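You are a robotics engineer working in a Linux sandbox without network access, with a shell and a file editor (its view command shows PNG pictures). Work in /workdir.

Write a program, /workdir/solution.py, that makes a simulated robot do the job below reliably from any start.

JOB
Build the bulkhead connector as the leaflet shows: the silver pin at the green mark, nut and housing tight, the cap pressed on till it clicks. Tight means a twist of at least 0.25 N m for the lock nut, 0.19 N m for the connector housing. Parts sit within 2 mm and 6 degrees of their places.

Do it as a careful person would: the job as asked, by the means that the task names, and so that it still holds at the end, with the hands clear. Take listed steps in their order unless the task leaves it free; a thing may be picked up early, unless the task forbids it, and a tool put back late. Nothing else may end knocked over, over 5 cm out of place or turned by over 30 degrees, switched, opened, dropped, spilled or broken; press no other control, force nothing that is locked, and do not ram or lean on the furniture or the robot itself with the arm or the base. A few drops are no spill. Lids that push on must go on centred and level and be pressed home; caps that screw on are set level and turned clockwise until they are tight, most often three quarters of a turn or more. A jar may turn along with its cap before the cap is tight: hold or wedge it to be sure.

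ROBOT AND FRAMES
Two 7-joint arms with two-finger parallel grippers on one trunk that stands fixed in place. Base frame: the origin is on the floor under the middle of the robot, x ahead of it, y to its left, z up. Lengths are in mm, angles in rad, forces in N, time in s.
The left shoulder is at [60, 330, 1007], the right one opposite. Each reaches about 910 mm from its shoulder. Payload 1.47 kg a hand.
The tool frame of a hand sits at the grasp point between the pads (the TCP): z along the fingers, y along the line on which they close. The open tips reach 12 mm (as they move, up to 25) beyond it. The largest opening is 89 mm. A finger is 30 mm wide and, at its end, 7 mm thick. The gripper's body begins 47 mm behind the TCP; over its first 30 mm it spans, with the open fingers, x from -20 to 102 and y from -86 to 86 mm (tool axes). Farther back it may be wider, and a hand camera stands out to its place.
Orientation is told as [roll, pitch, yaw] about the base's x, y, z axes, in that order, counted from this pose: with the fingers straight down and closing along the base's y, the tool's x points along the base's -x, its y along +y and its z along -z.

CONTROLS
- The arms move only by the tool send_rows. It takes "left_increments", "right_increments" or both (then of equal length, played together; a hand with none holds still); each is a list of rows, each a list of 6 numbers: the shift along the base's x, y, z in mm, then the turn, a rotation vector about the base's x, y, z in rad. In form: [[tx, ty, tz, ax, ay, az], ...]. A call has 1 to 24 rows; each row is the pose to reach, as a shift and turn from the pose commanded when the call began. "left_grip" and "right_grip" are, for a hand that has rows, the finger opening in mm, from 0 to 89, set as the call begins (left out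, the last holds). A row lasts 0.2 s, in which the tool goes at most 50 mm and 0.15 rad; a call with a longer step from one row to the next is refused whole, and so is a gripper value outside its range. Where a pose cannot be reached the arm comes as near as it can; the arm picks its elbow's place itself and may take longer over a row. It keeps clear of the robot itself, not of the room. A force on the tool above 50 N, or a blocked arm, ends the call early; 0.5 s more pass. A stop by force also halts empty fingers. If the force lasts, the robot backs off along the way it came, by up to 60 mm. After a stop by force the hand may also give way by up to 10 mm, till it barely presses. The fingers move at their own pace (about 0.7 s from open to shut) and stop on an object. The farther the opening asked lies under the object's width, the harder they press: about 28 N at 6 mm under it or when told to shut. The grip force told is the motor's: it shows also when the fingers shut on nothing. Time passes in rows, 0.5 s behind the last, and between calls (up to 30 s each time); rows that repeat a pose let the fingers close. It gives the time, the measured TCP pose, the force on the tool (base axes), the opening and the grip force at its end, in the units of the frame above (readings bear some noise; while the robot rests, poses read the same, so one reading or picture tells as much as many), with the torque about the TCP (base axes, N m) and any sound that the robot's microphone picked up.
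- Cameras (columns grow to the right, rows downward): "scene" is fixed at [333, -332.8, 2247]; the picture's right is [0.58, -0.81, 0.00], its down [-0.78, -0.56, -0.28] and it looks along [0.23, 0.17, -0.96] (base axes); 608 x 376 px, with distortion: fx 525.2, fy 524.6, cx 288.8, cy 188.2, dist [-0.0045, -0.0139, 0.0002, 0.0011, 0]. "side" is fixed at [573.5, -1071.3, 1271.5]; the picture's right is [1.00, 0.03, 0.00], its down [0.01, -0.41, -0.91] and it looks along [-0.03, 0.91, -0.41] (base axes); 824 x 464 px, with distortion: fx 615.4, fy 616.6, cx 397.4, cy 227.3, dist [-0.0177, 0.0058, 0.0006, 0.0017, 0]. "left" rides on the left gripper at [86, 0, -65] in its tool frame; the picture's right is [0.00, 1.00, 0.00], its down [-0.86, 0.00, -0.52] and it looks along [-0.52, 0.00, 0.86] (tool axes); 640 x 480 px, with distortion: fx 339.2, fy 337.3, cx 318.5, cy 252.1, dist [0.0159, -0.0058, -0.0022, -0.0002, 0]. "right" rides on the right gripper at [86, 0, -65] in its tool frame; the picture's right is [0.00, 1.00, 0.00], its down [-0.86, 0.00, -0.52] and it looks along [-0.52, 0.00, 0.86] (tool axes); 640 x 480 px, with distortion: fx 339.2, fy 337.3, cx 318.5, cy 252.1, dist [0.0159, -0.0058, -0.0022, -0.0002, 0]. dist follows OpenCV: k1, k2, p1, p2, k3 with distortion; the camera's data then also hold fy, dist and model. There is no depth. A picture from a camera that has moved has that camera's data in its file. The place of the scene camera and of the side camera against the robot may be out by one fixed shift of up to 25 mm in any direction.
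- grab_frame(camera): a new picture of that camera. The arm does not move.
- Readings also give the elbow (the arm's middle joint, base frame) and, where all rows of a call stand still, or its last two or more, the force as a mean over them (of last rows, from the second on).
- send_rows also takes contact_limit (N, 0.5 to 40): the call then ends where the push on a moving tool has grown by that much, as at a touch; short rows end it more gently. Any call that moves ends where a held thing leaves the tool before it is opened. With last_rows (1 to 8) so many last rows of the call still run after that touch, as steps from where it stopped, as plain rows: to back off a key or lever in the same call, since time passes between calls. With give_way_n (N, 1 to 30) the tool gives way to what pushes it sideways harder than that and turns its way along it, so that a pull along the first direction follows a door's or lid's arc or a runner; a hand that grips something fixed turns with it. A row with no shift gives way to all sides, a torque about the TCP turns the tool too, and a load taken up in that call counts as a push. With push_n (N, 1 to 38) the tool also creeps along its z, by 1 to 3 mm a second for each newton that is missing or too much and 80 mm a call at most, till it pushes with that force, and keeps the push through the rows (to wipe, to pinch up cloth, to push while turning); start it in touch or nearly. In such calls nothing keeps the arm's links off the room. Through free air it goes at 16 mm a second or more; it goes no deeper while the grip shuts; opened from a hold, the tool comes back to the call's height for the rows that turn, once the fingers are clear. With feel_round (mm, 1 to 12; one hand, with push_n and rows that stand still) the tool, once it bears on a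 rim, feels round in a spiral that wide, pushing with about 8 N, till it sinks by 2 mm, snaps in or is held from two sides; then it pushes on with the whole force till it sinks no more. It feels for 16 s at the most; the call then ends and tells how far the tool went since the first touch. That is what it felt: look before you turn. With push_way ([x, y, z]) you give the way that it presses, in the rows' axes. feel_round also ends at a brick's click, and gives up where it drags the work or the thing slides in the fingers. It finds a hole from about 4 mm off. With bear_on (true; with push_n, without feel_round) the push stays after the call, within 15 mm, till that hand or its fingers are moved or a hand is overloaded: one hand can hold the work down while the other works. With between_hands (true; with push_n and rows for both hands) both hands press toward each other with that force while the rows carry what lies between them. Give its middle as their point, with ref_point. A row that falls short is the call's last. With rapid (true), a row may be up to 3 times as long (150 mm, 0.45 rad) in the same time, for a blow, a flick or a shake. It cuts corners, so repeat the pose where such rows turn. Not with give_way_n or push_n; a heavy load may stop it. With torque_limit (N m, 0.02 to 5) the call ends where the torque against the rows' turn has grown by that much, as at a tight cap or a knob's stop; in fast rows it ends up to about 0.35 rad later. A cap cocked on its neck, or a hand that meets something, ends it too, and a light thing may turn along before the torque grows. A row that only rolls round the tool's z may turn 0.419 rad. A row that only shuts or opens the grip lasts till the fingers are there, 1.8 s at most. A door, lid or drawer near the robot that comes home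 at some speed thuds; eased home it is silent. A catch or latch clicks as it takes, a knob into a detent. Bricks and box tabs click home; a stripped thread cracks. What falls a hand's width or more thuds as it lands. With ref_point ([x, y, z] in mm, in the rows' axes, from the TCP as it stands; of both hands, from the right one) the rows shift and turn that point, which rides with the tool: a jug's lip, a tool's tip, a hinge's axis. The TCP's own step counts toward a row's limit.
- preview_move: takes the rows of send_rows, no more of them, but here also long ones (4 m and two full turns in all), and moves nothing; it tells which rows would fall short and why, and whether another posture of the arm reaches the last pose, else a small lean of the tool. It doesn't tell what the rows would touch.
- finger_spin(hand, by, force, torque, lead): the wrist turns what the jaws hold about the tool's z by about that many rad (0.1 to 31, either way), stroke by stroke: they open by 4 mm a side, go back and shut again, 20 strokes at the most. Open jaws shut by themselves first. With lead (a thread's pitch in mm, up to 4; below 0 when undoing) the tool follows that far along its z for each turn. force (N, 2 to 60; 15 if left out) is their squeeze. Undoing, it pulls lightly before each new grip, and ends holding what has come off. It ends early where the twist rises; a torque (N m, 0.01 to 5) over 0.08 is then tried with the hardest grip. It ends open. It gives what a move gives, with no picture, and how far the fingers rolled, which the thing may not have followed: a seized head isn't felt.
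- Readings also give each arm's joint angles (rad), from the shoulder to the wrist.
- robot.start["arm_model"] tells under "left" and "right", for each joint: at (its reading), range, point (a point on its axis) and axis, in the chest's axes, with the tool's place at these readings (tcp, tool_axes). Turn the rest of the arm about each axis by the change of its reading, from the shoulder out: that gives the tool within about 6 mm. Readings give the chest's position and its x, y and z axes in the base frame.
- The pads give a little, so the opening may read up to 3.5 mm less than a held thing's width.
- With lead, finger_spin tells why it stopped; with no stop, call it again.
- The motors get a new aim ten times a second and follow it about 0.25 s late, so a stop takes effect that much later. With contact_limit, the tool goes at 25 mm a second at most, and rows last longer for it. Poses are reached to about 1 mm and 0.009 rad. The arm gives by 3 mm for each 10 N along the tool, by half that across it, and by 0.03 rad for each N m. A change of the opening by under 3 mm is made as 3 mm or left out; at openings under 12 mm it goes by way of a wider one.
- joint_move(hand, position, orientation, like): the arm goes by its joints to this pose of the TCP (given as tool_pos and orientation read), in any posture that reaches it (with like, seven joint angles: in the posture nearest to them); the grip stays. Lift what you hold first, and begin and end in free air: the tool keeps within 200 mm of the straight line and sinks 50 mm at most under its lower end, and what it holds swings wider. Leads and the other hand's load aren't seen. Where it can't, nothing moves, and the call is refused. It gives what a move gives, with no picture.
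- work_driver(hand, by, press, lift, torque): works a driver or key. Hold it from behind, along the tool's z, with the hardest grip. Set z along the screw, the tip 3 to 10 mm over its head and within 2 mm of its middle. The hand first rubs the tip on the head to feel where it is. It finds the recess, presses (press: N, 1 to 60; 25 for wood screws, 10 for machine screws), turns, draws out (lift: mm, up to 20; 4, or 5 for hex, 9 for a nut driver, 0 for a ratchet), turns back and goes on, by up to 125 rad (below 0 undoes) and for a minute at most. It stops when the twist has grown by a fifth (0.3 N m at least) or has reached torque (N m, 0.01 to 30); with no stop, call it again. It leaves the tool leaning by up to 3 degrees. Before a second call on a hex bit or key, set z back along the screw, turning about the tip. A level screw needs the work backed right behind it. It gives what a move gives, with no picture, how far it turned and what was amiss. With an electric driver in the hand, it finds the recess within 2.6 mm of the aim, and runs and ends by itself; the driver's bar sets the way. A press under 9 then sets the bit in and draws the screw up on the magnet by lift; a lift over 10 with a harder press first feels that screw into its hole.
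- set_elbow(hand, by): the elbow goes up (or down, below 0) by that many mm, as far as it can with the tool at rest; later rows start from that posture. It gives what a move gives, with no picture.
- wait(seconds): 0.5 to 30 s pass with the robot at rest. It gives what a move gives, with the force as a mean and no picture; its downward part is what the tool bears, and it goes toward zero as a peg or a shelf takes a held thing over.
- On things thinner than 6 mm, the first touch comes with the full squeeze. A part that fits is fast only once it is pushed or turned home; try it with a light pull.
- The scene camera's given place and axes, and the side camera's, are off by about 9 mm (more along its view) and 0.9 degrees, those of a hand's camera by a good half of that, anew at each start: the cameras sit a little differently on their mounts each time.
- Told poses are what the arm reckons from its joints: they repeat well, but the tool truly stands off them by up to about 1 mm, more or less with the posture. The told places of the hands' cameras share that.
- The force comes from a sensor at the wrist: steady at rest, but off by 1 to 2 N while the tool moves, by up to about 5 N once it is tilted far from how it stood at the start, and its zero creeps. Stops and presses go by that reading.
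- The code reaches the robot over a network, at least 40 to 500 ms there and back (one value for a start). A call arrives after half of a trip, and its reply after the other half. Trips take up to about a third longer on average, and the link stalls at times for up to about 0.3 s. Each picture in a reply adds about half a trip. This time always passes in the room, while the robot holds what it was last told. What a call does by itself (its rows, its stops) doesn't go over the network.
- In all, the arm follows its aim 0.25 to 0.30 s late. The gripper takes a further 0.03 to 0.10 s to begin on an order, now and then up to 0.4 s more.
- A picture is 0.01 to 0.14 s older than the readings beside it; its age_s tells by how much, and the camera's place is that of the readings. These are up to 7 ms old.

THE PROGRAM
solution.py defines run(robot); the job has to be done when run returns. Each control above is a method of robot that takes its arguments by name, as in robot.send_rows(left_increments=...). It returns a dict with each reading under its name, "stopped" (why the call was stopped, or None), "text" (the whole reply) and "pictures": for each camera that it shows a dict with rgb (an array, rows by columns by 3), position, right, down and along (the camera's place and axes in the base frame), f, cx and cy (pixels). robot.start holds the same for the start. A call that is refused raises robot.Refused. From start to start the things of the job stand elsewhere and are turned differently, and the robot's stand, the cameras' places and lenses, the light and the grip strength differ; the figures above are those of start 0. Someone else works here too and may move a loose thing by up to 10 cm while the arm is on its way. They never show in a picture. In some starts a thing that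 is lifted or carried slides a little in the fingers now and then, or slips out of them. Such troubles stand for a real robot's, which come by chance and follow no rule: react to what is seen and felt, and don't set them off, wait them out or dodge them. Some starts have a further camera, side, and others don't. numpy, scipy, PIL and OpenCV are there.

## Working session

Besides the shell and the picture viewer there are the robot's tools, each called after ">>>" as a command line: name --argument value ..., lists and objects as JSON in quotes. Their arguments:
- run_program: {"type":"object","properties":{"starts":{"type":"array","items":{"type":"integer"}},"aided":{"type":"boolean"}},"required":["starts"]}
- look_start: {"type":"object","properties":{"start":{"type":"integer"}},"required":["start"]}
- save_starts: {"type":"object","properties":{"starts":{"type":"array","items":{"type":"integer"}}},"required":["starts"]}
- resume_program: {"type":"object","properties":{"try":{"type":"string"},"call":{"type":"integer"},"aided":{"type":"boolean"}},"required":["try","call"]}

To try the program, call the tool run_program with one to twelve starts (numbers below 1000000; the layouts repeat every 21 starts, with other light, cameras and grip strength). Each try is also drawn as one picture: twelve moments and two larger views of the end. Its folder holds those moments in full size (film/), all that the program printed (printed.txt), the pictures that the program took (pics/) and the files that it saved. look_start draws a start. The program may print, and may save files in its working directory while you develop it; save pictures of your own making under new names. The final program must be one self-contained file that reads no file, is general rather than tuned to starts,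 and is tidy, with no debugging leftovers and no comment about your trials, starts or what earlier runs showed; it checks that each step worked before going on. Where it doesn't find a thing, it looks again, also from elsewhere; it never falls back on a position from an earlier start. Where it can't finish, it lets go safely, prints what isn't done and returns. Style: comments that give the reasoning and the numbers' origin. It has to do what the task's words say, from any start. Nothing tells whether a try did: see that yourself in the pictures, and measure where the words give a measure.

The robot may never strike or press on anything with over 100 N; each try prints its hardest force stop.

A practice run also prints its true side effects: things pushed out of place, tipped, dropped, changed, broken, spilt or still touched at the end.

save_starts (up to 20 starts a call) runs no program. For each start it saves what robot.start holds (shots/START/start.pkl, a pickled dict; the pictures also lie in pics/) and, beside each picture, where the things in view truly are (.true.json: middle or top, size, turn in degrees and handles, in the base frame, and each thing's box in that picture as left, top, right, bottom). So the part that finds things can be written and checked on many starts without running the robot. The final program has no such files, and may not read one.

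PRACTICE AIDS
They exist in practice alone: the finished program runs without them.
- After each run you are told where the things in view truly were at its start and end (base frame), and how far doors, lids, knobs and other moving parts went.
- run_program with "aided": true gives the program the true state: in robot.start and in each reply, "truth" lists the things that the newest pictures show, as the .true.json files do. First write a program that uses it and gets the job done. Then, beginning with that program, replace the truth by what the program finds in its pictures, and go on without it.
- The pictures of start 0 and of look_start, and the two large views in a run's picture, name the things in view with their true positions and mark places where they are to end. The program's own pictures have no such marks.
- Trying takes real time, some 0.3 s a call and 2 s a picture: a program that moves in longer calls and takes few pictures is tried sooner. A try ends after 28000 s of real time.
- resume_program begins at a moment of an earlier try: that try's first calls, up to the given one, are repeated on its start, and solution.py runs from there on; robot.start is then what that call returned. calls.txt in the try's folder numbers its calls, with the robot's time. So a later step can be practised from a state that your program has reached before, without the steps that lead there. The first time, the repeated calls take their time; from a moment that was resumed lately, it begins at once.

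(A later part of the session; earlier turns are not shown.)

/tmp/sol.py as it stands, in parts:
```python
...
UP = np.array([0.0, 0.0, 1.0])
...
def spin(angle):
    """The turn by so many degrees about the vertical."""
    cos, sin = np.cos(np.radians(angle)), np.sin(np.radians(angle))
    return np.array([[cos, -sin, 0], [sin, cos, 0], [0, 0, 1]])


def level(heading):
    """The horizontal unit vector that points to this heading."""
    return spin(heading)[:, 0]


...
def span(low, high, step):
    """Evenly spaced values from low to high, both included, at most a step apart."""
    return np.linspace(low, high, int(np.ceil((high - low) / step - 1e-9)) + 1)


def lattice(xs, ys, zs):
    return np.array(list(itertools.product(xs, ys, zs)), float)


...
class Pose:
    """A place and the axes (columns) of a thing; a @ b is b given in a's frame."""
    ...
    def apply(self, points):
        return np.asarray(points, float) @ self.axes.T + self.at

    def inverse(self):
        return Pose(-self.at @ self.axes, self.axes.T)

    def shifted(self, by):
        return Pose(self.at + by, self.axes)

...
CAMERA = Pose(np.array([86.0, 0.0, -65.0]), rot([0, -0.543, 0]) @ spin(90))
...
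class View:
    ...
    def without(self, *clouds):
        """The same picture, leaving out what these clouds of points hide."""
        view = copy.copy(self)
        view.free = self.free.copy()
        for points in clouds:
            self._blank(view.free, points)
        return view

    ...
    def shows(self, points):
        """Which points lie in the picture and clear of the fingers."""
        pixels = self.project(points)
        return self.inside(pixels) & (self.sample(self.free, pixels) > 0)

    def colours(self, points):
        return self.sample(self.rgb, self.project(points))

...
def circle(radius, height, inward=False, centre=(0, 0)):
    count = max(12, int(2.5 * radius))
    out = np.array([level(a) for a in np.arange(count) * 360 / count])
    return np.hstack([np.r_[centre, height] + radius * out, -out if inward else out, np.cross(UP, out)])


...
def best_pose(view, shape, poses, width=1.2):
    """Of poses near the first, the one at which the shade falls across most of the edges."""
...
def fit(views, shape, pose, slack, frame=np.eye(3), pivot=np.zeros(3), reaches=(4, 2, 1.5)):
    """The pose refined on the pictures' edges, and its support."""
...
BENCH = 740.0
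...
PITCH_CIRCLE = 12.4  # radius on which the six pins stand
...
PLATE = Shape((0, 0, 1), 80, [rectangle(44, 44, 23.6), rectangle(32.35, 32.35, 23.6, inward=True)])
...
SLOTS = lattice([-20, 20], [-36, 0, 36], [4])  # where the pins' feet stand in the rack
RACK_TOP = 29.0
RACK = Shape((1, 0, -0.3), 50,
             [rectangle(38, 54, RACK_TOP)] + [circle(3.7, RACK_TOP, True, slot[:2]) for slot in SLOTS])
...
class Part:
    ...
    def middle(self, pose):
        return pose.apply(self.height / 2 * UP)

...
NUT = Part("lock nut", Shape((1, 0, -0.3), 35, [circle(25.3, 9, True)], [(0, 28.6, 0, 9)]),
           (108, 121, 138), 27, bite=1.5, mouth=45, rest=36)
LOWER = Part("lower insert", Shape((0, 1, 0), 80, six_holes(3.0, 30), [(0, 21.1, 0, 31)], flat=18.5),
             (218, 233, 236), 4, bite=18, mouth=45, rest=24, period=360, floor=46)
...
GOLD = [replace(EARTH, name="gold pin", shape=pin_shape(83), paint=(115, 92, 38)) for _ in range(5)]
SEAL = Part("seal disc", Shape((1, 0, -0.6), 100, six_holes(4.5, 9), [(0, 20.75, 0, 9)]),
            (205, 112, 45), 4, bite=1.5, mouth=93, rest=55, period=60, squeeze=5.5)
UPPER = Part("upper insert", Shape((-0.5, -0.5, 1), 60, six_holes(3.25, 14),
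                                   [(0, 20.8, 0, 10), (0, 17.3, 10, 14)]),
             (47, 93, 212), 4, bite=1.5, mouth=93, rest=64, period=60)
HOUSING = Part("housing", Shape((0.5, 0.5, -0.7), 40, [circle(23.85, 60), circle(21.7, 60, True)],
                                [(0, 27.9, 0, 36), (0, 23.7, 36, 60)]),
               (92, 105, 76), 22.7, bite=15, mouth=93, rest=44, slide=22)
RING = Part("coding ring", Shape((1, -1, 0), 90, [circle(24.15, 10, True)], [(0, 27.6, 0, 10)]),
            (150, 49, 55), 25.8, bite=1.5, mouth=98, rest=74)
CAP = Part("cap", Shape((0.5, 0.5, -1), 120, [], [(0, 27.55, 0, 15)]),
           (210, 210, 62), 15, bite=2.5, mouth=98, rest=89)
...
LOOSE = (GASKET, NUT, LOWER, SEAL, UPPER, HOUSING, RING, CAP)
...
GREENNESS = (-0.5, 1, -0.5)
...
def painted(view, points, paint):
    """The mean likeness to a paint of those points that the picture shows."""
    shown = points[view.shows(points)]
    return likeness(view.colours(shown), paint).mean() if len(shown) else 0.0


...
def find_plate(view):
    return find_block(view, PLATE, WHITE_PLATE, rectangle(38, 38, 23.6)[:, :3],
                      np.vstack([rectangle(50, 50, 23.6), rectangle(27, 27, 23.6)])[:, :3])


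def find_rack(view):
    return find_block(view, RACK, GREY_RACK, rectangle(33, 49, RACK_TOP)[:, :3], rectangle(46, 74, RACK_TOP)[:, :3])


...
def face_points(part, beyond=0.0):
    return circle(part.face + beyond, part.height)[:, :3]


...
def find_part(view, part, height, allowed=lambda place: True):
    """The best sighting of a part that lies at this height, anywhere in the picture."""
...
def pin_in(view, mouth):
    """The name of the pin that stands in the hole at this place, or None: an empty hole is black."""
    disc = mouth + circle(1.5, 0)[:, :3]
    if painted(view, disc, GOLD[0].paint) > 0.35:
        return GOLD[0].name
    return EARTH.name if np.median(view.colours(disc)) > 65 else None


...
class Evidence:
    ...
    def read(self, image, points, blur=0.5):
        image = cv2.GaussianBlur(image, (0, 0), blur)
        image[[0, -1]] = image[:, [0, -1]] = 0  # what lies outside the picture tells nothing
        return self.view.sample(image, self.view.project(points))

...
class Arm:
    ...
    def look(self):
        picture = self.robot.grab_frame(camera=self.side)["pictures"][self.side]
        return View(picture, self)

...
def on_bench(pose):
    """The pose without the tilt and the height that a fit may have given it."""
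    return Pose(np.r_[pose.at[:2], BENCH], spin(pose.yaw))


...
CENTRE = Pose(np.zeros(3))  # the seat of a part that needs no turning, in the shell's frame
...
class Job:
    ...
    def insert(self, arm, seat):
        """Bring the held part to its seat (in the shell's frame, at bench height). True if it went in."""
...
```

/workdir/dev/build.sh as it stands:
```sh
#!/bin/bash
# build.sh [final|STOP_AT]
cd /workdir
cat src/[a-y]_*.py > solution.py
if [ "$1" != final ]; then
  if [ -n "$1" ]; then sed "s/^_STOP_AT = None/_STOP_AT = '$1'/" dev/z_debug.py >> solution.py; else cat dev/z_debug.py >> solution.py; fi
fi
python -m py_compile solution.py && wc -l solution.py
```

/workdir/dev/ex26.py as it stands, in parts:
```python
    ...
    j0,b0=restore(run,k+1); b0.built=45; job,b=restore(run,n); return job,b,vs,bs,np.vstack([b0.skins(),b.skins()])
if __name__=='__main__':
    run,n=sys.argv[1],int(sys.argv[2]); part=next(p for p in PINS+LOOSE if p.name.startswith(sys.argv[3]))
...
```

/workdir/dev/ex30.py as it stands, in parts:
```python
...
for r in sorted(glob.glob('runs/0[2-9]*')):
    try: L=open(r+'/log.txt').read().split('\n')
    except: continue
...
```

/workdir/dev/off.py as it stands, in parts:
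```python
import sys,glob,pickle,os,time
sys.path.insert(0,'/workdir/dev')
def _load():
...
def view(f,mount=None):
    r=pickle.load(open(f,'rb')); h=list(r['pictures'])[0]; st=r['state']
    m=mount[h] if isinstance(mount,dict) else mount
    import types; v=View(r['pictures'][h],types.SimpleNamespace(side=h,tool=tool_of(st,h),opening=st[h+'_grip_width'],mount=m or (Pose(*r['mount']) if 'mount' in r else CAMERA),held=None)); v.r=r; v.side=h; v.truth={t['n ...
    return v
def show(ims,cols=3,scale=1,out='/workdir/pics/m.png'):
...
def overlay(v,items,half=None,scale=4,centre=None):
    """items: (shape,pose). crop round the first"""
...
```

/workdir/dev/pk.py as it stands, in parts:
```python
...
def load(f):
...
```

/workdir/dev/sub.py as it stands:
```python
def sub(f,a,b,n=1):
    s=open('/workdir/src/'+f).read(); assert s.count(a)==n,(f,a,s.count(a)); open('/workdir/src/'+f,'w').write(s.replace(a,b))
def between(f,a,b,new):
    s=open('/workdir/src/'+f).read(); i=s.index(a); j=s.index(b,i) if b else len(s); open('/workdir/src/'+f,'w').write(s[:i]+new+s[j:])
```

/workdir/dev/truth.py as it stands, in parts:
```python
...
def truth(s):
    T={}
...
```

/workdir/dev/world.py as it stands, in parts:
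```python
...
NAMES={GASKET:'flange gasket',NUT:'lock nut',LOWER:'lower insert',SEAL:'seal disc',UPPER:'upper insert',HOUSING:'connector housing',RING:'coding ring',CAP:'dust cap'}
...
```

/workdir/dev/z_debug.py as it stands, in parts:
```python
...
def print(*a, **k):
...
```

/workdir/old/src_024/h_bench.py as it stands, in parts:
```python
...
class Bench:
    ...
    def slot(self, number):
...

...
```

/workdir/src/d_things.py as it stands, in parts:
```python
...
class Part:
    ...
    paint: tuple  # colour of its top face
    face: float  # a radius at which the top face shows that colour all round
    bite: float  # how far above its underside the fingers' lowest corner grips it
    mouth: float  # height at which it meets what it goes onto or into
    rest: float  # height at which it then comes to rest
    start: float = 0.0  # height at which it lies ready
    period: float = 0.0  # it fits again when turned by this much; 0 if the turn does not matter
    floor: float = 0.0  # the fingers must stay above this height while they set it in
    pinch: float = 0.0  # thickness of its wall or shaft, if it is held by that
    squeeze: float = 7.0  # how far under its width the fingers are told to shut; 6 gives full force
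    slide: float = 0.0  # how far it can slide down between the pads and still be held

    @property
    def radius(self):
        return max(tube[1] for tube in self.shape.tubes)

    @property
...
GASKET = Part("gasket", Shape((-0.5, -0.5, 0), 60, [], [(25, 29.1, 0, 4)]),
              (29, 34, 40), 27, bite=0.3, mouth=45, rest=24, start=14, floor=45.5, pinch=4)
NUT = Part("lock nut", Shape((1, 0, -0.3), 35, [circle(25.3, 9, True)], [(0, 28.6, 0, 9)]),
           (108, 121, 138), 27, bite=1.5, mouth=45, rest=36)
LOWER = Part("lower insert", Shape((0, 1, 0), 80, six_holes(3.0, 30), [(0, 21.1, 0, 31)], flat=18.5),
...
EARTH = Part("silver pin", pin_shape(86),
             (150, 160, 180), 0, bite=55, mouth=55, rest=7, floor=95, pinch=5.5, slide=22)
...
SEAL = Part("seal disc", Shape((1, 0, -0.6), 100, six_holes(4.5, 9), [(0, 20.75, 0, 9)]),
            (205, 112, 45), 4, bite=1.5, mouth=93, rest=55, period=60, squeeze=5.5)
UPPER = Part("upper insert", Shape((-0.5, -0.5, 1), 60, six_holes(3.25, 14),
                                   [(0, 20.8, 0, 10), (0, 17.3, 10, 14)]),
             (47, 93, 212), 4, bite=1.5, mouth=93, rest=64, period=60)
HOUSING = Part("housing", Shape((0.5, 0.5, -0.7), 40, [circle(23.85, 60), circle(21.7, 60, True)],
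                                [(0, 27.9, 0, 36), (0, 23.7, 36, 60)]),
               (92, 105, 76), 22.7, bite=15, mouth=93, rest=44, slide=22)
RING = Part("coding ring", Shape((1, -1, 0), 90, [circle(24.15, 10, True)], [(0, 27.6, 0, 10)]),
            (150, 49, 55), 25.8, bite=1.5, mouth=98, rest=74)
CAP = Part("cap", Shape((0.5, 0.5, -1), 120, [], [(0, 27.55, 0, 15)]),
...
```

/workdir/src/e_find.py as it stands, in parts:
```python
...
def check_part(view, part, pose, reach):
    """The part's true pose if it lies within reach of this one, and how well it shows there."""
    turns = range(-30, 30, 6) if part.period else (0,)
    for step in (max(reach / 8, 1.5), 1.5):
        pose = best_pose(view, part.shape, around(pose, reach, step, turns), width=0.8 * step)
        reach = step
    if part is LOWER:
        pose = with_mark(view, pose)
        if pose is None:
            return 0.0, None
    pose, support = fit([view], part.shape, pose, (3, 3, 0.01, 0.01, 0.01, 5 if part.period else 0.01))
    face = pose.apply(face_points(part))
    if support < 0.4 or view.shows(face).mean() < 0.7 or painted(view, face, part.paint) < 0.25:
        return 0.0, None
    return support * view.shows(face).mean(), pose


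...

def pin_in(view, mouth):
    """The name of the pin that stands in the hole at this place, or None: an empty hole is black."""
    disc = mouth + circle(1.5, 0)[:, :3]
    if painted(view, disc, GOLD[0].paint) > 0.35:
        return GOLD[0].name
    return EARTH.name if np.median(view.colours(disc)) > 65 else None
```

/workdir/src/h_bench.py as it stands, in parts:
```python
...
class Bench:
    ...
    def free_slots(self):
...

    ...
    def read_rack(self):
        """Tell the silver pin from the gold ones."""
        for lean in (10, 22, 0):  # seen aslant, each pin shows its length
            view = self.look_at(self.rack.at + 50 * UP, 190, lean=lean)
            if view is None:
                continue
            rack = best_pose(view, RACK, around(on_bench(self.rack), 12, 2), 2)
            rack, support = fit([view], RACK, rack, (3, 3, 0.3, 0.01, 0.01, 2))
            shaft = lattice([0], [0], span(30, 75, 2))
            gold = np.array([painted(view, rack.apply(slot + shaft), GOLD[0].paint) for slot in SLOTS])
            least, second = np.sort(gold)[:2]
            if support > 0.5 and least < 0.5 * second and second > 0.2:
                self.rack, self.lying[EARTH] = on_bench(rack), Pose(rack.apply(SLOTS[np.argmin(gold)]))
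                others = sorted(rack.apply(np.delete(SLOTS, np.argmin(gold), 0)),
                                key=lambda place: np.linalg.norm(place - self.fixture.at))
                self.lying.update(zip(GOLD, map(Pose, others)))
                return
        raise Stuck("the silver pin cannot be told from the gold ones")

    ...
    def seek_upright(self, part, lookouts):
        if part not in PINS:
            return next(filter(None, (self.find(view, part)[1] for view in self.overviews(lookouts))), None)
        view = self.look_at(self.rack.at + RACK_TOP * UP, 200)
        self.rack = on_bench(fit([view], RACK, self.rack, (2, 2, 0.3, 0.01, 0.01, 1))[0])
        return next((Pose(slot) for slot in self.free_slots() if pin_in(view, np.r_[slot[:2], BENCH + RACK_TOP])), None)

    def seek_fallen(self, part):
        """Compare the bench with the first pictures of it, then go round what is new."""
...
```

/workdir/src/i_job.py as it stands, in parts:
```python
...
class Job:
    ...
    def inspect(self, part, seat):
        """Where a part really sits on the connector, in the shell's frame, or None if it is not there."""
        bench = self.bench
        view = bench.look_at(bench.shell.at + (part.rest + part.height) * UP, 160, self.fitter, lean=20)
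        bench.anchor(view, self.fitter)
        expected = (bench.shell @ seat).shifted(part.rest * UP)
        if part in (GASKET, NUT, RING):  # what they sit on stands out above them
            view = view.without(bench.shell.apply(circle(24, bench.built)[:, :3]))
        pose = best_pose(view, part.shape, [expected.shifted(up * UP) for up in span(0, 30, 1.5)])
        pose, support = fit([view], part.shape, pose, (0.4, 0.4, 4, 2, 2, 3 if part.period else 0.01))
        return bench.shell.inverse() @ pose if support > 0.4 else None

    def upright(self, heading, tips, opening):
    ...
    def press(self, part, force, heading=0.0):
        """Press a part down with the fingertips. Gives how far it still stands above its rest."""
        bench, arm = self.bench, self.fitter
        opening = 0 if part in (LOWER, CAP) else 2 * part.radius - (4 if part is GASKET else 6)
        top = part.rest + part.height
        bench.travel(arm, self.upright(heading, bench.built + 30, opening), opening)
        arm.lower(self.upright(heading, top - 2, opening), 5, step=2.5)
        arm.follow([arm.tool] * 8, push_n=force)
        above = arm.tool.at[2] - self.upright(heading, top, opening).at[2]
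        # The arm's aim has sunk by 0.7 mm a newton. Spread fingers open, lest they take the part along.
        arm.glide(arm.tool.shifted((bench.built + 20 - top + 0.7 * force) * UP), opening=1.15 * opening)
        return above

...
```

View /workdir/pics/m.png

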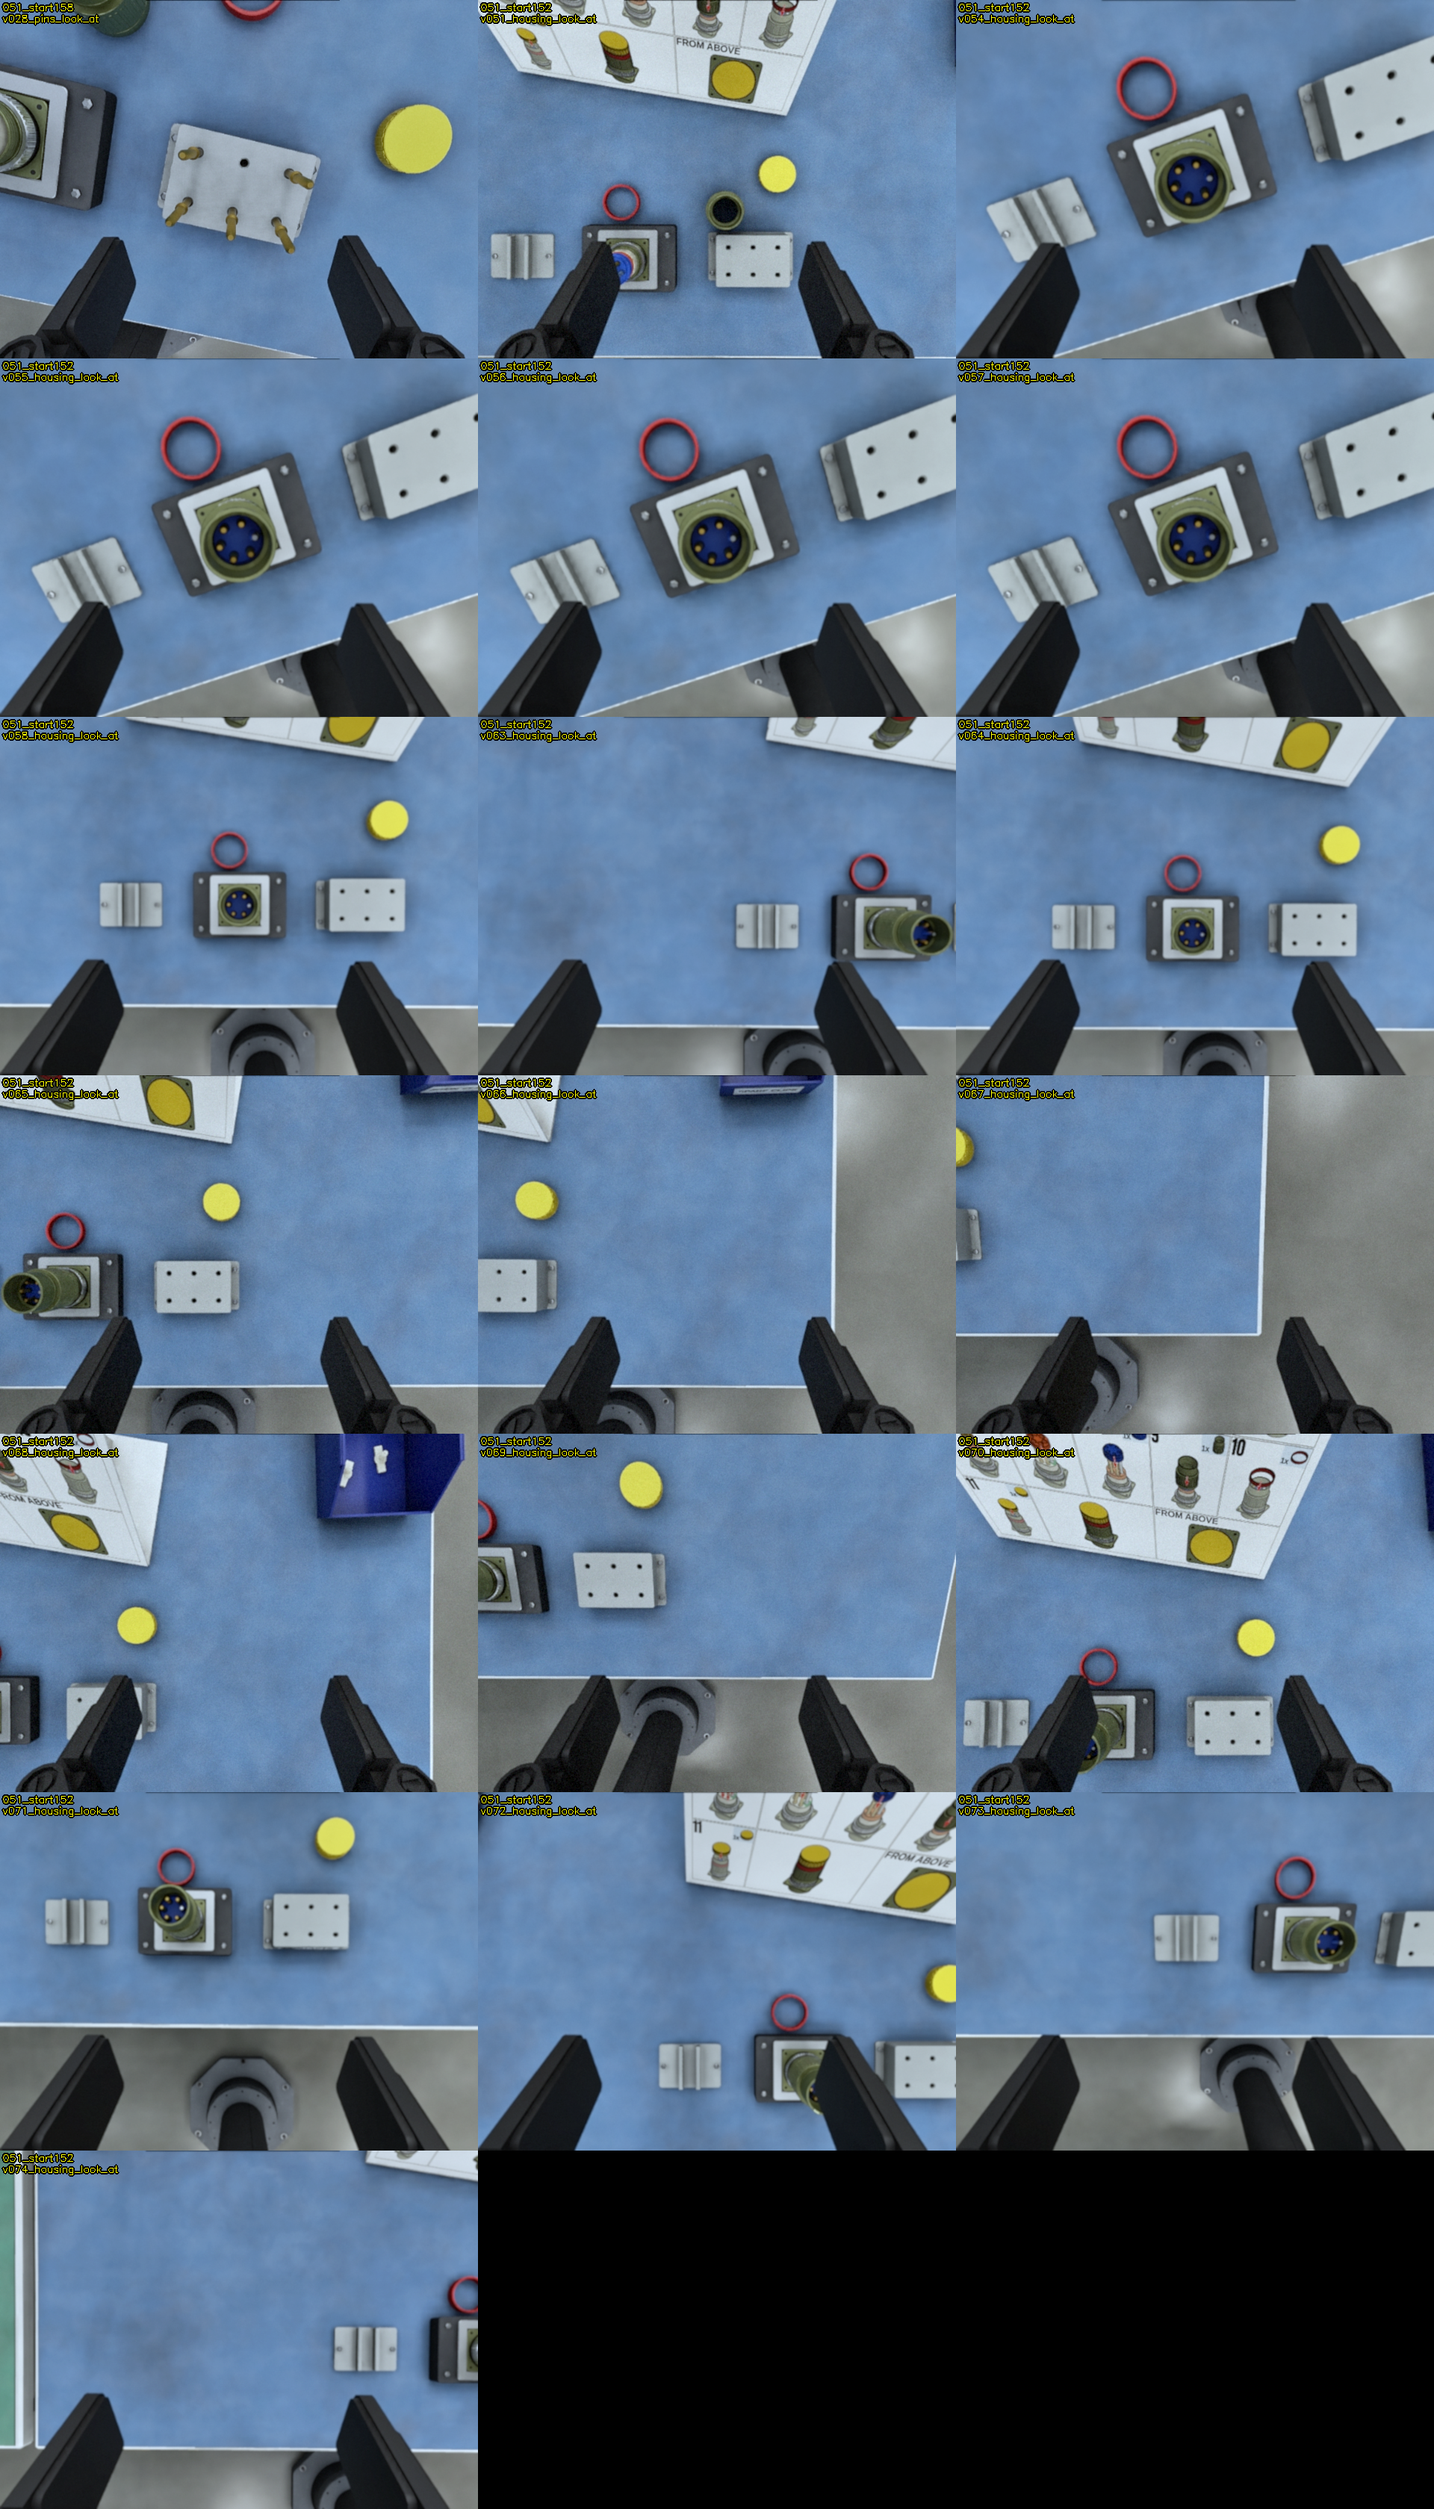

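```bash
cd /workdir; cat > dev/ex31.py <<'EOF'
import sys; sys.path.insert(0,'/workdir/dev')
from off import *
v=view(glob.glob('runs/051_start158/v028*')[0]); rack=Pose(*v.r['bench']['rack'])
rack=on_bench(fit([v], RACK, rack, (2, 2, 0.3, 0.01, 0.01, 1))[0])
for s in rack.apply(SLOTS):
    m=np.r_[s[:2],BENCH+RACK_TOP]; disc=m+circle(1.5,0)[:,:3]
    print(s,pin_in(v,m),'%.2f'%painted(v,disc,GOLD[0].paint),np.median(v.colours(disc),axis=0),'shaft %.2f'%painted(v,s+lattice([0],[0],span(30,75,2)),GOLD[0].paint))
ims=[overlay(v,[(RACK,rack)],scale=600)]
for f in ('051_start152/v054','042_start107/*housing_look_at','051_start153/*housing_look_at'):
    v=view(sorted(glob.glob('runs/'+f+'*'))[0]); shell=Pose(*v.r['bench']['shell']); part=HOUSING
    expected=shell.shifted(part.rest*UP)
    pose = best_pose(v, part.shape, [expected.shifted(up * UP) for up in span(0, 30, 1.5)])
    p2, support = fit([v], part.shape, pose, (0.4, 0.4, 4, 2, 2, 0.01)); print(pose.at-expected.at,p2.at-expected.at,support)
    ims.append(overlay(v,[(part.shape,p2)],scale=600))
show(ims,2,.8)
EOF
python dev/ex31.py
```

```text
[ 644.58 -221.36  744.  ] gold pin 0.45 [62.05 58.12 38.41] shaft 0.90
[ 644.67 -185.36  744.  ] None 0.30 [71.63 66.79 47.97] shaft 0.87
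[ 644.76 -149.36  744.  ] None 0.34 [58.6  54.71 36.76] shaft 0.89
[ 684.58 -221.46  744.  ] None 0.27 [73.16 69.52 48.47] shaft 0.83
[ 684.67 -185.46  744.  ] None 0.00 [3.68 4.22 3.57] shaft 0.00
[ 684.76 -149.46  744.  ] gold pin 0.52 [64.93 57.65 40.73] shaft 0.65
[0. 0. 0.] [-0.26  0.03 -0.34] 0.42328042328042326
[0. 0. 0.] [-0.12 -0.04  0.07] 0.33636363636363636
[0. 0. 0.] [-0.33 -0.33 -0.07] 0.4954545454545455
```

View /workdir/pics/m.png

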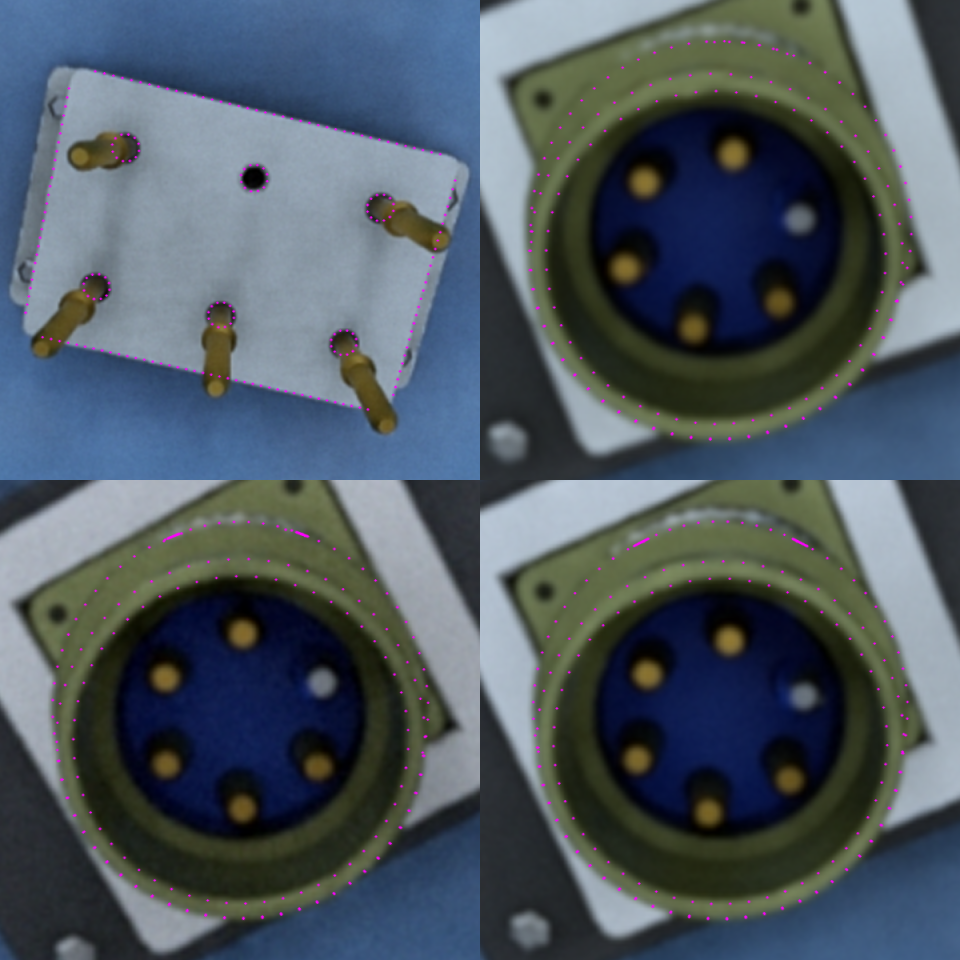

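```bash
cd /workdir; cat > dev/ex32.py <<'EOF'
import sys; sys.path.insert(0,'/workdir/dev')
from off import *
import collections
from multiprocessing import Pool
STEPS=dict(nut=NUT,lower_insert=LOWER,seal=SEAL,upper_insert=UPPER,housing=HOUSING,ring=RING,cap=CAP)
BUILT=dict(nut=45,lower_insert=55,seal=93,upper_insert=93,housing=104,ring=98,cap=104)
def insp(v,part,core):
    shell=Pose(*v.r['bench']['shell']); seat=core if part.period else CENTRE
    fx,s=fit([v],PLATE,Pose(*v.r['bench']['fixture']),(2,2,.3,.01,.01,.7)); shell=on_bench(fx)@(Pose(*v.r['bench']['fixture']).inverse()@shell)
    expected=(shell@seat).shifted(part.rest*UP)
    if part in (NUT,RING): v=v.without(shell.apply(circle(24,45 if part is NUT else 98)[:,:3]))
    pose=best_pose(v,part.shape,[expected.shifted(up*UP) for up in span(0,30,1.5)])
    pose,support=fit([v],part.shape,pose,(0.4,0.4,4,2,2,3 if part.period else .01))
    return support,painted(v,pose.apply(face_points(part)),part.paint)
def one(r):
    out=[]; L=open(r+'/log.txt').read().split('\n'); prev=None; look=None
    if 'Stopped' in open(r+'/printed.txt').read() and '152' not in r: return out
    for l in L:
        if l.startswith('  look'): look=l.split()[1]
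        if l.startswith('  holes'):
            v=view(f'{r}/{look}.pkl'); prev=v; B=v.r['bench']; core=Pose(*v.r['core'])
            fx,s=fit([v.without(Pose(*B['shell']).apply(np.vstack([circle(28,z)[:,:3] for z in (24,93)])))],PLATE,Pose(*B['fixture']),(2,2,.3,.01,.01,.7)); shell=on_bench(fx)@(Pose(*B['fixture']).inverse()@Pose(*B['shell']))
            for n in range(6):
                m=(shell@core).apply(PITCH_CIRCLE*level(60*n)+55*UP); disc=m+circle(1.5,0)[:,:3]
                t=[t['name'] for t in v.r['truth'] if 'pin' in t['name'] and 'centre' in t and np.hypot(*(m-t['centre'])[:2])<4]
                if v.r['truth']: out.append(('hole '+(t[0] if t else 'empty'),np.median(v.colours(disc)),painted(v,disc,GOLD[0].paint),r[5:]))
        if l.startswith('  inspect'):
            step=look[5:].replace('_look_at','')
            if step not in STEPS: continue
            v=view(f'{r}/{look}.pkl'); core=Pose(*v.r['core']); part=STEPS[step]
            out.append((step+' present',*insp(v,part,core),r[5:]))
            if prev and prev.r['built']<=v.r['built'] and step not in prev.file: out.append((step+' absent',*insp(prev,part,core),r[5:]))
            prev=v
    return out
if __name__=='__main__':
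    rs=[r for p in ('042','047','050','051') for r in sorted(glob.glob(f'runs/{p}*'))]
    D=collections.defaultdict(list)
    for o in Pool(2).map(one,rs):
        for k,*x in o: D[k].append(x)
    pickle.dump(dict(D),open('/tmp/ex32.pkl','wb'))
    for k,v in sorted(D.items()):
        a=np.array([x[:2] for x in v]); print('%-22s'%k,len(v),np.percentile(a[:,0],[0,2,10,50,90,98,100]),np.percentile(a[:,1],[0,2,10,50,90,98,100]))
EOF
time python dev/ex32.py
```

```text
cap absent             41 [0.   0.01 0.07 0.18 0.3  0.34 0.38] [0.01 0.01 0.02 0.04 0.06 0.07 0.08]
cap present            41 [0.94 0.98 0.99 1.   1.   1.   1.  ] [0.92 0.93 0.94 0.98 1.   1.   1.  ]
hole contact pin       630 [ 53.41  73.66  81.22 102.32 123.33 131.13 142.52] [0.59 0.69 0.77 0.92 0.98 0.99 1.  ]
hole earth pin         252 [106.84 117.55 123.91 160.84 178.23 189.41 203.4 ] [0.01 0.01 0.01 0.02 0.06 0.08 0.1 ]
hole empty             630 [ 0.    1.17  8.85 18.58 28.41 35.88 47.52] [0.   0.   0.02 0.05 0.09 0.12 0.17]
housing absent         42 [0.08 0.09 0.1  0.14 0.23 0.33 0.37] [0.13 0.13 0.15 0.19 0.25 0.27 0.28]
housing present        46 [0.33 0.33 0.39 0.6  0.71 0.74 0.76] [0.63 0.73 0.84 0.96 0.98 0.99 0.99]
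lower_insert absent    42 [0.07 0.08 0.1  0.12 0.14 0.15 0.17] [0. 0. 0. 0. 0. 0. 0.]
lower_insert present   42 [0.92 0.92 0.93 0.94 0.99 1.   1.  ] [0.69 0.75 0.87 0.97 0.99 1.   1.  ]
nut present            42 [0.72 0.75 0.77 0.81 0.85 0.86 0.87] [0.36 0.57 0.65 0.83 0.92 0.93 0.95]
ring present           41 [0.69 0.7  0.7  0.77 0.82 0.84 0.85] [0.55 0.57 0.61 0.74 0.84 0.91 0.94]
seal absent            42 [0.01 0.05 0.08 0.14 0.2  0.3  0.35] [0.01 0.01 0.08 0.13 0.15 0.18 0.18]
seal present           42 [0.54 0.56 0.57 0.61 0.64 0.67 0.68] [0.32 0.38 0.47 0.58 0.7  0.76 0.79]
upper_insert absent    42 [0.03 0.04 0.05 0.07 0.09 0.1  0.1 ] [0. 0. 0. 0. 0. 0. 0.]
upper_insert present   42 [0.76 0.77 0.77 0.81 0.83 0.84 0.85] [0.89 0.89 0.92 0.95 0.98 0.98 0.99]
real	0m29.427s
user	0m47.410s
sys	0m1.068s
```

```bash
cd /workdir; cat > dev/ex33.py <<'EOF'
import sys; sys.path.insert(0,'/workdir/dev')
from off import *
import collections
D=collections.defaultdict(list)
for r in [r for p in ('042','045','047','050','051') for r in sorted(glob.glob(f'runs/{p}*'))]:
    for f in sorted(glob.glob(r+'/v*pins_take.pkl')+glob.glob(r+'/v015*'))[::2]:
        v=view(f)
        if 'rack' not in v.r['bench'] or not v.r['truth']: continue
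        rack,s=fit([v], RACK, Pose(*v.r['bench']['rack']), (2, 2, 0.3, 0.01, 0.01, 1))
        if s<.5: continue
        for s in on_bench(rack).apply(SLOTS):
            m=np.r_[s[:2],BENCH+RACK_TOP]; disc=m+circle(1.5,0)[:,:3]
            if not v.shows(disc).all(): continue
            t=[t['name'] for t in v.r['truth'] if 'pin' in t['name'] and 'centre' in t and np.hypot(*(m-t['centre'])[:2])<5]
            D[t[0] if t else 'empty'].append(np.median(v.colours(disc)))
for k,v in D.items(): print(k,len(v),np.percentile(v,[0,1,2,10,50,90,95,98,100]))
EOF
python dev/ex33.py
```

```text
contact pin 669 [ 21.09  23.58  26.37  32.58  46.18  61.64  67.54  74.86 114.14]
earth pin 56 [ 59.7   61.7   63.51  66.99  73.09  81.15  84.1   85.19 101.55]
empty 368 [ 0.27  0.73  0.85  2.04  4.7  11.89 15.79 19.16 23.61]
```

```bash
cd /workdir; python - <<'EOF'
import sys; sys.path.insert(0,'dev')
from sub import *
between('e_find.py','def pin_in(',None,'''def hole_light(view, mouth):
    """How bright the hole at this place is; an empty one is nearly black."""
    return np.median(view.colours(mouth + circle(1.5, 0)[:, :3]))


def gold_shaft(view, foot):
    """From 0 to 1: how much of a gold pin shows that stands at this place."""
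    return painted(view, foot + lattice([0], [0], span(30, 75, 2)), GOLD[0].paint)


def pin_in(view, mouth):
    """The name of the pin that stands in the insert's hole at this place, or None."""
    if painted(view, mouth + circle(1.5, 0)[:, :3], GOLD[0].paint) > 0.35:
        return GOLD[0].name
    return EARTH.name if hole_light(view, mouth) > 75 else None  # silver reads over 100, no pin under 50
''')
sub('h_bench.py','''            shaft = lattice([0], [0], span(30, 75, 2))
            gold = np.array([painted(view, rack.apply(slot + shaft), GOLD[0].paint) for slot in SLOTS])
''','''            gold = [gold_shaft(view, slot) for slot in rack.apply(SLOTS)]
''')
sub('h_bench.py','''        return next((Pose(slot) for slot in self.free_slots() if pin_in(view, np.r_[slot[:2], BENCH + RACK_TOP])), None)
''','''        return next((Pose(slot) for slot in self.free_slots()
                     if gold_shaft(view, slot) > 0.3 or hole_light(view, np.r_[slot[:2], BENCH + RACK_TOP]) > 35), None)
''')
sub('i_job.py','''        return bench.shell.inverse() @ pose if support > 0.4 else None
''','''        if part is HOUSING:  # its outline is lost against the flange, which has the same green
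            support = painted(view, pose.apply(face_points(part)), part.paint)
        return bench.shell.inverse() @ pose if support > 0.45 else None
''')
sub('i_job.py','''        bench, arm = self.bench, self.fitter
        opening = 0 if part in (LOWER, CAP) else 2 * part.radius - (4 if part is GASKET else 6)
        top = part.rest + part.height
''','''        bench, arm, opening = self.bench, self.fitter, part.spread
        top = part.rest + max(high for _, outer, _, high in part.shape.tubes if outer > opening / 2)
''')
sub('d_things.py','''    pinch: float = 0.0''','''    spread: float = 0.0  # opening at which the fingertips can press on it, clear of what stands out above it
    pinch: float = 0.0''')
sub('d_things.py','floor=45.5, pinch=4)','floor=45.5, spread=54.2, pinch=4)')
sub('d_things.py','mouth=45, rest=36)','mouth=45, rest=36, spread=51.2)')
sub('d_things.py','period=60, squeeze=5.5)','period=60, spread=35.5, squeeze=5.5)')
sub('d_things.py','rest=64, period=60)','rest=64, period=60, spread=35.5)')
sub('d_things.py','rest=44, slide=22)','rest=44, spread=40, slide=22)')
sub('d_things.py','mouth=98, rest=74)','mouth=98, rest=74, spread=49.2)')
EOF
grep -h "press " runs/04[2-9]*/log.txt runs/05*/log.txt | grep above | grep -v gasket | awk '{print $2,$3,$NF}' | sort | awk '{k=$1; a[k]=a[k]" "$NF} END{for(k in a) print k":"a[k]}'; grep -h "inspect" runs/04[2-9]*/log.txt runs/05*/log.txt | grep -v None | python -c "
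import sys,re,collections,numpy as np
D=collections.defaultdict(list)
for l in sys.stdin:
    m=re.match(r'  inspect (.*) want (\d+) \[(.*?)\] yaw (\S+) tilt (\S+)',l)
    if m: D[m[1]].append((float(m[3].split()[2])-int(m[2]),float(m[5])))
np.set_printoptions(precision=1,suppress=True)
for k,v in D.items(): v=np.array(v); print(k,np.percentile(v[:,0],[0,10,50,90,100]),np.percentile(v[:,1],[50,90,100]))
"
```

```text
cap: -0.2 -0.3 -0.6 -0.7 -0.8 -0.9 -1.0 -1.0 -1.0 -1.0 -1.0 -1.1 -1.1 -1.2 -1.2 -1.2 -1.2 -1.2 -1.2 -1.3 -1.3 -1.3 -1.3 -1.3 -1.4 -1.5 -1.5 -1.6 -1.6 -1.7 -1.7 -1.7 -1.8 -1.9 -2.6 0.3 0.3 0.4 1.1 1.2 2.2
coding: -9.3 -9.5 -9.8
seal: -9.0 -9.0 -9.4
housing: -22.3 -23.0 -23.0 -23.7
lock nut [-0.9 -0.6 -0.2  0.2  0.6] [0.9 1.4 1.8]
lower insert [0.  0.4 0.7 1.  1.2] [1.4 1.6 1.8]
seal disc [-0.1  0.1  0.6  1.7  1.9] [3.8 4.5 5.4]
upper insert [-0.7 -0.3  0.1  0.6  1.2] [1.7 2.3 2.7]
housing [-0.5 -0.2  0.2  0.6  1.1] [0.6 1.1 1.4]
coding ring [0.2 0.6 1.  1.6 1.8] [1.1 1.7 2. ]
cap [-0.5 -0.2  0.1  0.5  0.9] [0.5 1.1 1.7]
```

```bash
cd /workdir; cat > dev/ex34.py <<'EOF'
import sys; sys.path.insert(0,'/workdir/dev')
from world import *
import collections
from multiprocessing import Pool
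def one(r):
    fs=sorted(glob.glob(r+'/v*.pkl')); out=[]
    if len(fs)<17: return out
    ms={}
    for f in fs[:17]: d=pickle.load(open(f,'rb')); ms[list(d['pictures'])[0]]=Pose(*d['mount'])
    views=[view(f,ms) for f in fs[:4]]; fx=Pose(*d['bench']['fixture'])
    raw=[view(f,CAMERA) for f in fs[:4]]
    s=sorted([find_plate(v)[0] for v in raw])[::-1]; out.append(('plate',s[0],s[1],0,0,r[5:]))
    s=sorted([find_rack(v)[0] for v in views])[::-1]; out.append(('rack',s[0],s[1],0,0,r[5:]))
    T={t['name']:t for v in views for t in v.r['truth']}
    for p in LOOSE:
        if NAMES[p] not in T: continue
        c=np.array(T[NAMES[p]]['centre']); fd=[(find_part(v,p,BENCH+p.start,lambda q:np.hypot(*(q-fx.at)[:2])>45),v) for v in views]
        good=[(s,q,v) for (s,q),v in fd if q and np.linalg.norm(p.middle(q)-c)<8]; bad=[s for (s,q),v in fd if q and np.linalg.norm(p.middle(q)-c)>=8]
        if not good: out.append((p.name,0,0,0,max(bad,default=0),r[5:])); continue
        s,q,v=max(good,key=lambda x:x[0]); out.append((p.name,s,painted(v,q.apply(face_points(p)),p.paint),np.linalg.norm(p.middle(q)-c),max(bad,default=0),r[5:]))
    return out
if __name__=='__main__':
    rs=[r for p in ('042','045','046','047','049','050','051') for r in sorted(glob.glob(f'runs/{p}*'))]
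    D=collections.defaultdict(list)
    for o in Pool(2).map(one,rs):
        for k,*x in o: D[k].append(x)
    for k,v in D.items():
        a=np.array([x[:4] for x in v],float); print('%-13s'%k,len(v),'sup',np.percentile(a[:,0],[0,3,10,50]),'paint',np.percentile(a[:,1],[0,3,10,50]),'err',np.percentile(a[:,2],[50,90,100]),'false',np.sort(a[:,3])[-3:],min(v)[-1])
EOF
time python dev/ex34.py
```

```text
plate         68 sup [0.99 1.   1.   1.  ] paint [0.   0.   0.   0.95] err [0. 0. 0.] false [0. 0. 0.] 050_start144
rack          68 sup [0.79 0.82 0.84 0.86] paint [0.   0.73 0.78 0.83] err [0. 0. 0.] false [0. 0. 0.] 042_start110
gasket        68 sup [0.85 0.89 0.93 0.96] paint [0.3  0.52 0.57 0.71] err [1.06 2.97 5.4 ] false [0.   0.   0.64] 045_start115
lock nut      68 sup [0.78 0.79 0.85 0.98] paint [0.32 0.42 0.54 0.9 ] err [1.11 2.35 7.06] false [0.58 0.6  0.63] 042_start104
lower insert  68 sup [0.92 0.93 0.94 0.99] paint [0.65 0.78 0.87 0.97] err [1.59 2.8  4.15] false [0.9  0.93 0.94] 051_start161
seal disc     68 sup [0.77 0.79 0.83 0.94] paint [0.62 0.71 0.88 0.98] err [1.27 2.12 3.2 ] false [0.   0.   0.99] 047_start129
upper insert  68 sup [0.78 0.83 0.86 0.89] paint [0.86 0.89 0.91 0.98] err [1.14 2.92 4.91] false [0. 0. 0.] 051_start161
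housing       68 sup [0.58 0.59 0.64 0.71] paint [0.52 0.57 0.58 0.71] err [1.23 2.14 3.59] false [0.   0.64 0.64] 051_start152
coding ring   68 sup [0.66 0.79 0.81 0.83] paint [0.34 0.41 0.55 0.78] err [1.15 2.21 3.19] false [0.   0.   0.63] 051_start152
cap           68 sup [0.9  0.92 0.99 1.  ] paint [0.68 0.85 0.88 0.98] err [1.24 1.71 3.23] false [0.54 0.54 0.54] 045_start115
real	7m1.162s
user	12m19.697s
sys	0m47.586s
```

```bash
cd /workdir; cat > dev/ex35.py <<'EOF'
import sys,re; sys.path.insert(0,'/workdir/dev')
from world import *
import collections
P={p.name:p for p in LOOSE}; D=collections.defaultdict(list)
for r in [r for p in ('037','038','042','045','046','047','049','050','051') for r in sorted(glob.glob(f'runs/{p}*'))]:
    for l in open(r+'/log.txt'):
        if l.startswith(' take'): part=P.get(l[6:].split(' left')[0].split(' right')[0])
        if l.startswith('  look'): look=l.split()[1]
        m=re.match(r'  resight \[(.*?)\] yaw (\S+)',l)
        if m and part:
            v=view(f'{r}/{look}.pkl'); q=Pose(np.array(m[1].split(),float),spin(float(m[2]))); face=q.apply(face_points(part))
            x=0
            if part is LOWER:
                mark = lattice([16.5, 18], span(-5, 5, 1), [LOWER.height])
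                g=np.array([v.colours(Pose(q.at,q.axes@spin(t)).apply(mark)).mean(axis=0)@GREENNESS for t in range(0,360,60)]); s,mo=np.sort(g-np.median(g))[-2:]; x=mo/max(15,2*s)
            D[part.name].append((painted(v,face,part.paint),v.shows(face).mean(),x,r[5:]+look[:4],np.median(v.colours(face),axis=0)))
for k,v in D.items():
    a=np.array([x[:3] for x in v]); print('%-13s'%k,len(v),'paint',np.percentile(a[:,0],[0,3,10,50]),'shown',np.percentile(a[:,1],[0,3,10]),'mark',np.percentile(a[:,2],[0,3,10]),[x[3:] for x in sorted(v,key=lambda x:x[0])[:2]])
EOF
time python dev/ex35.py
```

```text
gasket        75 paint [0.41 0.55 0.59 0.71] shown [0.75 0.76 0.78] mark [0. 0. 0.] [('051_start161v016', array([32.46, 33.19, 33.54], dtype=float32)), ('050_start149v016', array([31.35, 31.68, 34.21], dtype=float32))]
lock nut      78 paint [0.39 0.45 0.55 0.74] shown [1. 1. 1.] mark [0. 0. 0.] [('042_start109v019', array([127.59, 129.84, 135.  ], dtype=float32)), ('037_start38v020', array([128.94, 133.49, 136.1 ], dtype=float32))]
lower insert  94 paint [0.5  0.68 0.74 0.92] shown [1. 1. 1.] mark [3.86 4.11 4.55] [('042_start109v024', array([195.01, 196.56, 177.54], dtype=float32)), ('042_start105v024', array([232.42, 233.88, 215.38], dtype=float32))]
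seal disc     51 paint [0.59 0.64 0.7  0.9 ] shown [1. 1. 1.] mark [0. 0. 0.] [('050_start141v043', array([280.17, 117.78,  34.11], dtype=float32)), ('051_start161v043', array([257.07, 110.08,  33.92], dtype=float32))]
upper insert  48 paint [0.83 0.85 0.91 0.98] shown [1. 1. 1.] mark [0. 0. 0.] [('050_start148v048', array([ 28.36,  65.15, 174.91], dtype=float32)), ('051_start157v048', array([ 29.43,  67.78, 182.64], dtype=float32))]
housing       49 paint [0.48 0.69 0.78 0.92] shown [1. 1. 1.] mark [0. 0. 0.] [('051_start162v048', array([109.24, 111.32,  68.1 ], dtype=float32)), ('051_start159v052', array([104.84, 110.65,  71.36], dtype=float32))]
coding ring   49 paint [0.35 0.38 0.43 0.56] shown [1. 1. 1.] mark [0. 0. 0.] [('042_start109v054', array([184.82,  38.27,  38.27], dtype=float32)), ('050_start148v054', array([182.96,  37.88,  38.2 ], dtype=float32))]
cap           46 paint [0.82 0.84 0.89 0.96] shown [1. 1. 1.] mark [0. 0. 0.] [('037_start38v058', array([214.49, 195.61,  41.66], dtype=float32)), ('051_start162v054', array([202.54, 189.69,  39.52], dtype=float32))]
real	0m7.509s
user	0m4.832s
sys	0m0.554s
```

```bash
cd /workdir; python - <<'EOF'
import sys; sys.path.insert(0,'dev')
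from sub import *
sub('e_find.py','view.shows(face).mean() < 0.7 or painted(view, face, part.paint) < 0.25','view.shows(face).mean() < 0.6 or painted(view, face, part.paint) < 0.2')
EOF
dev/build.sh
```

```text
1894 solution.py
```

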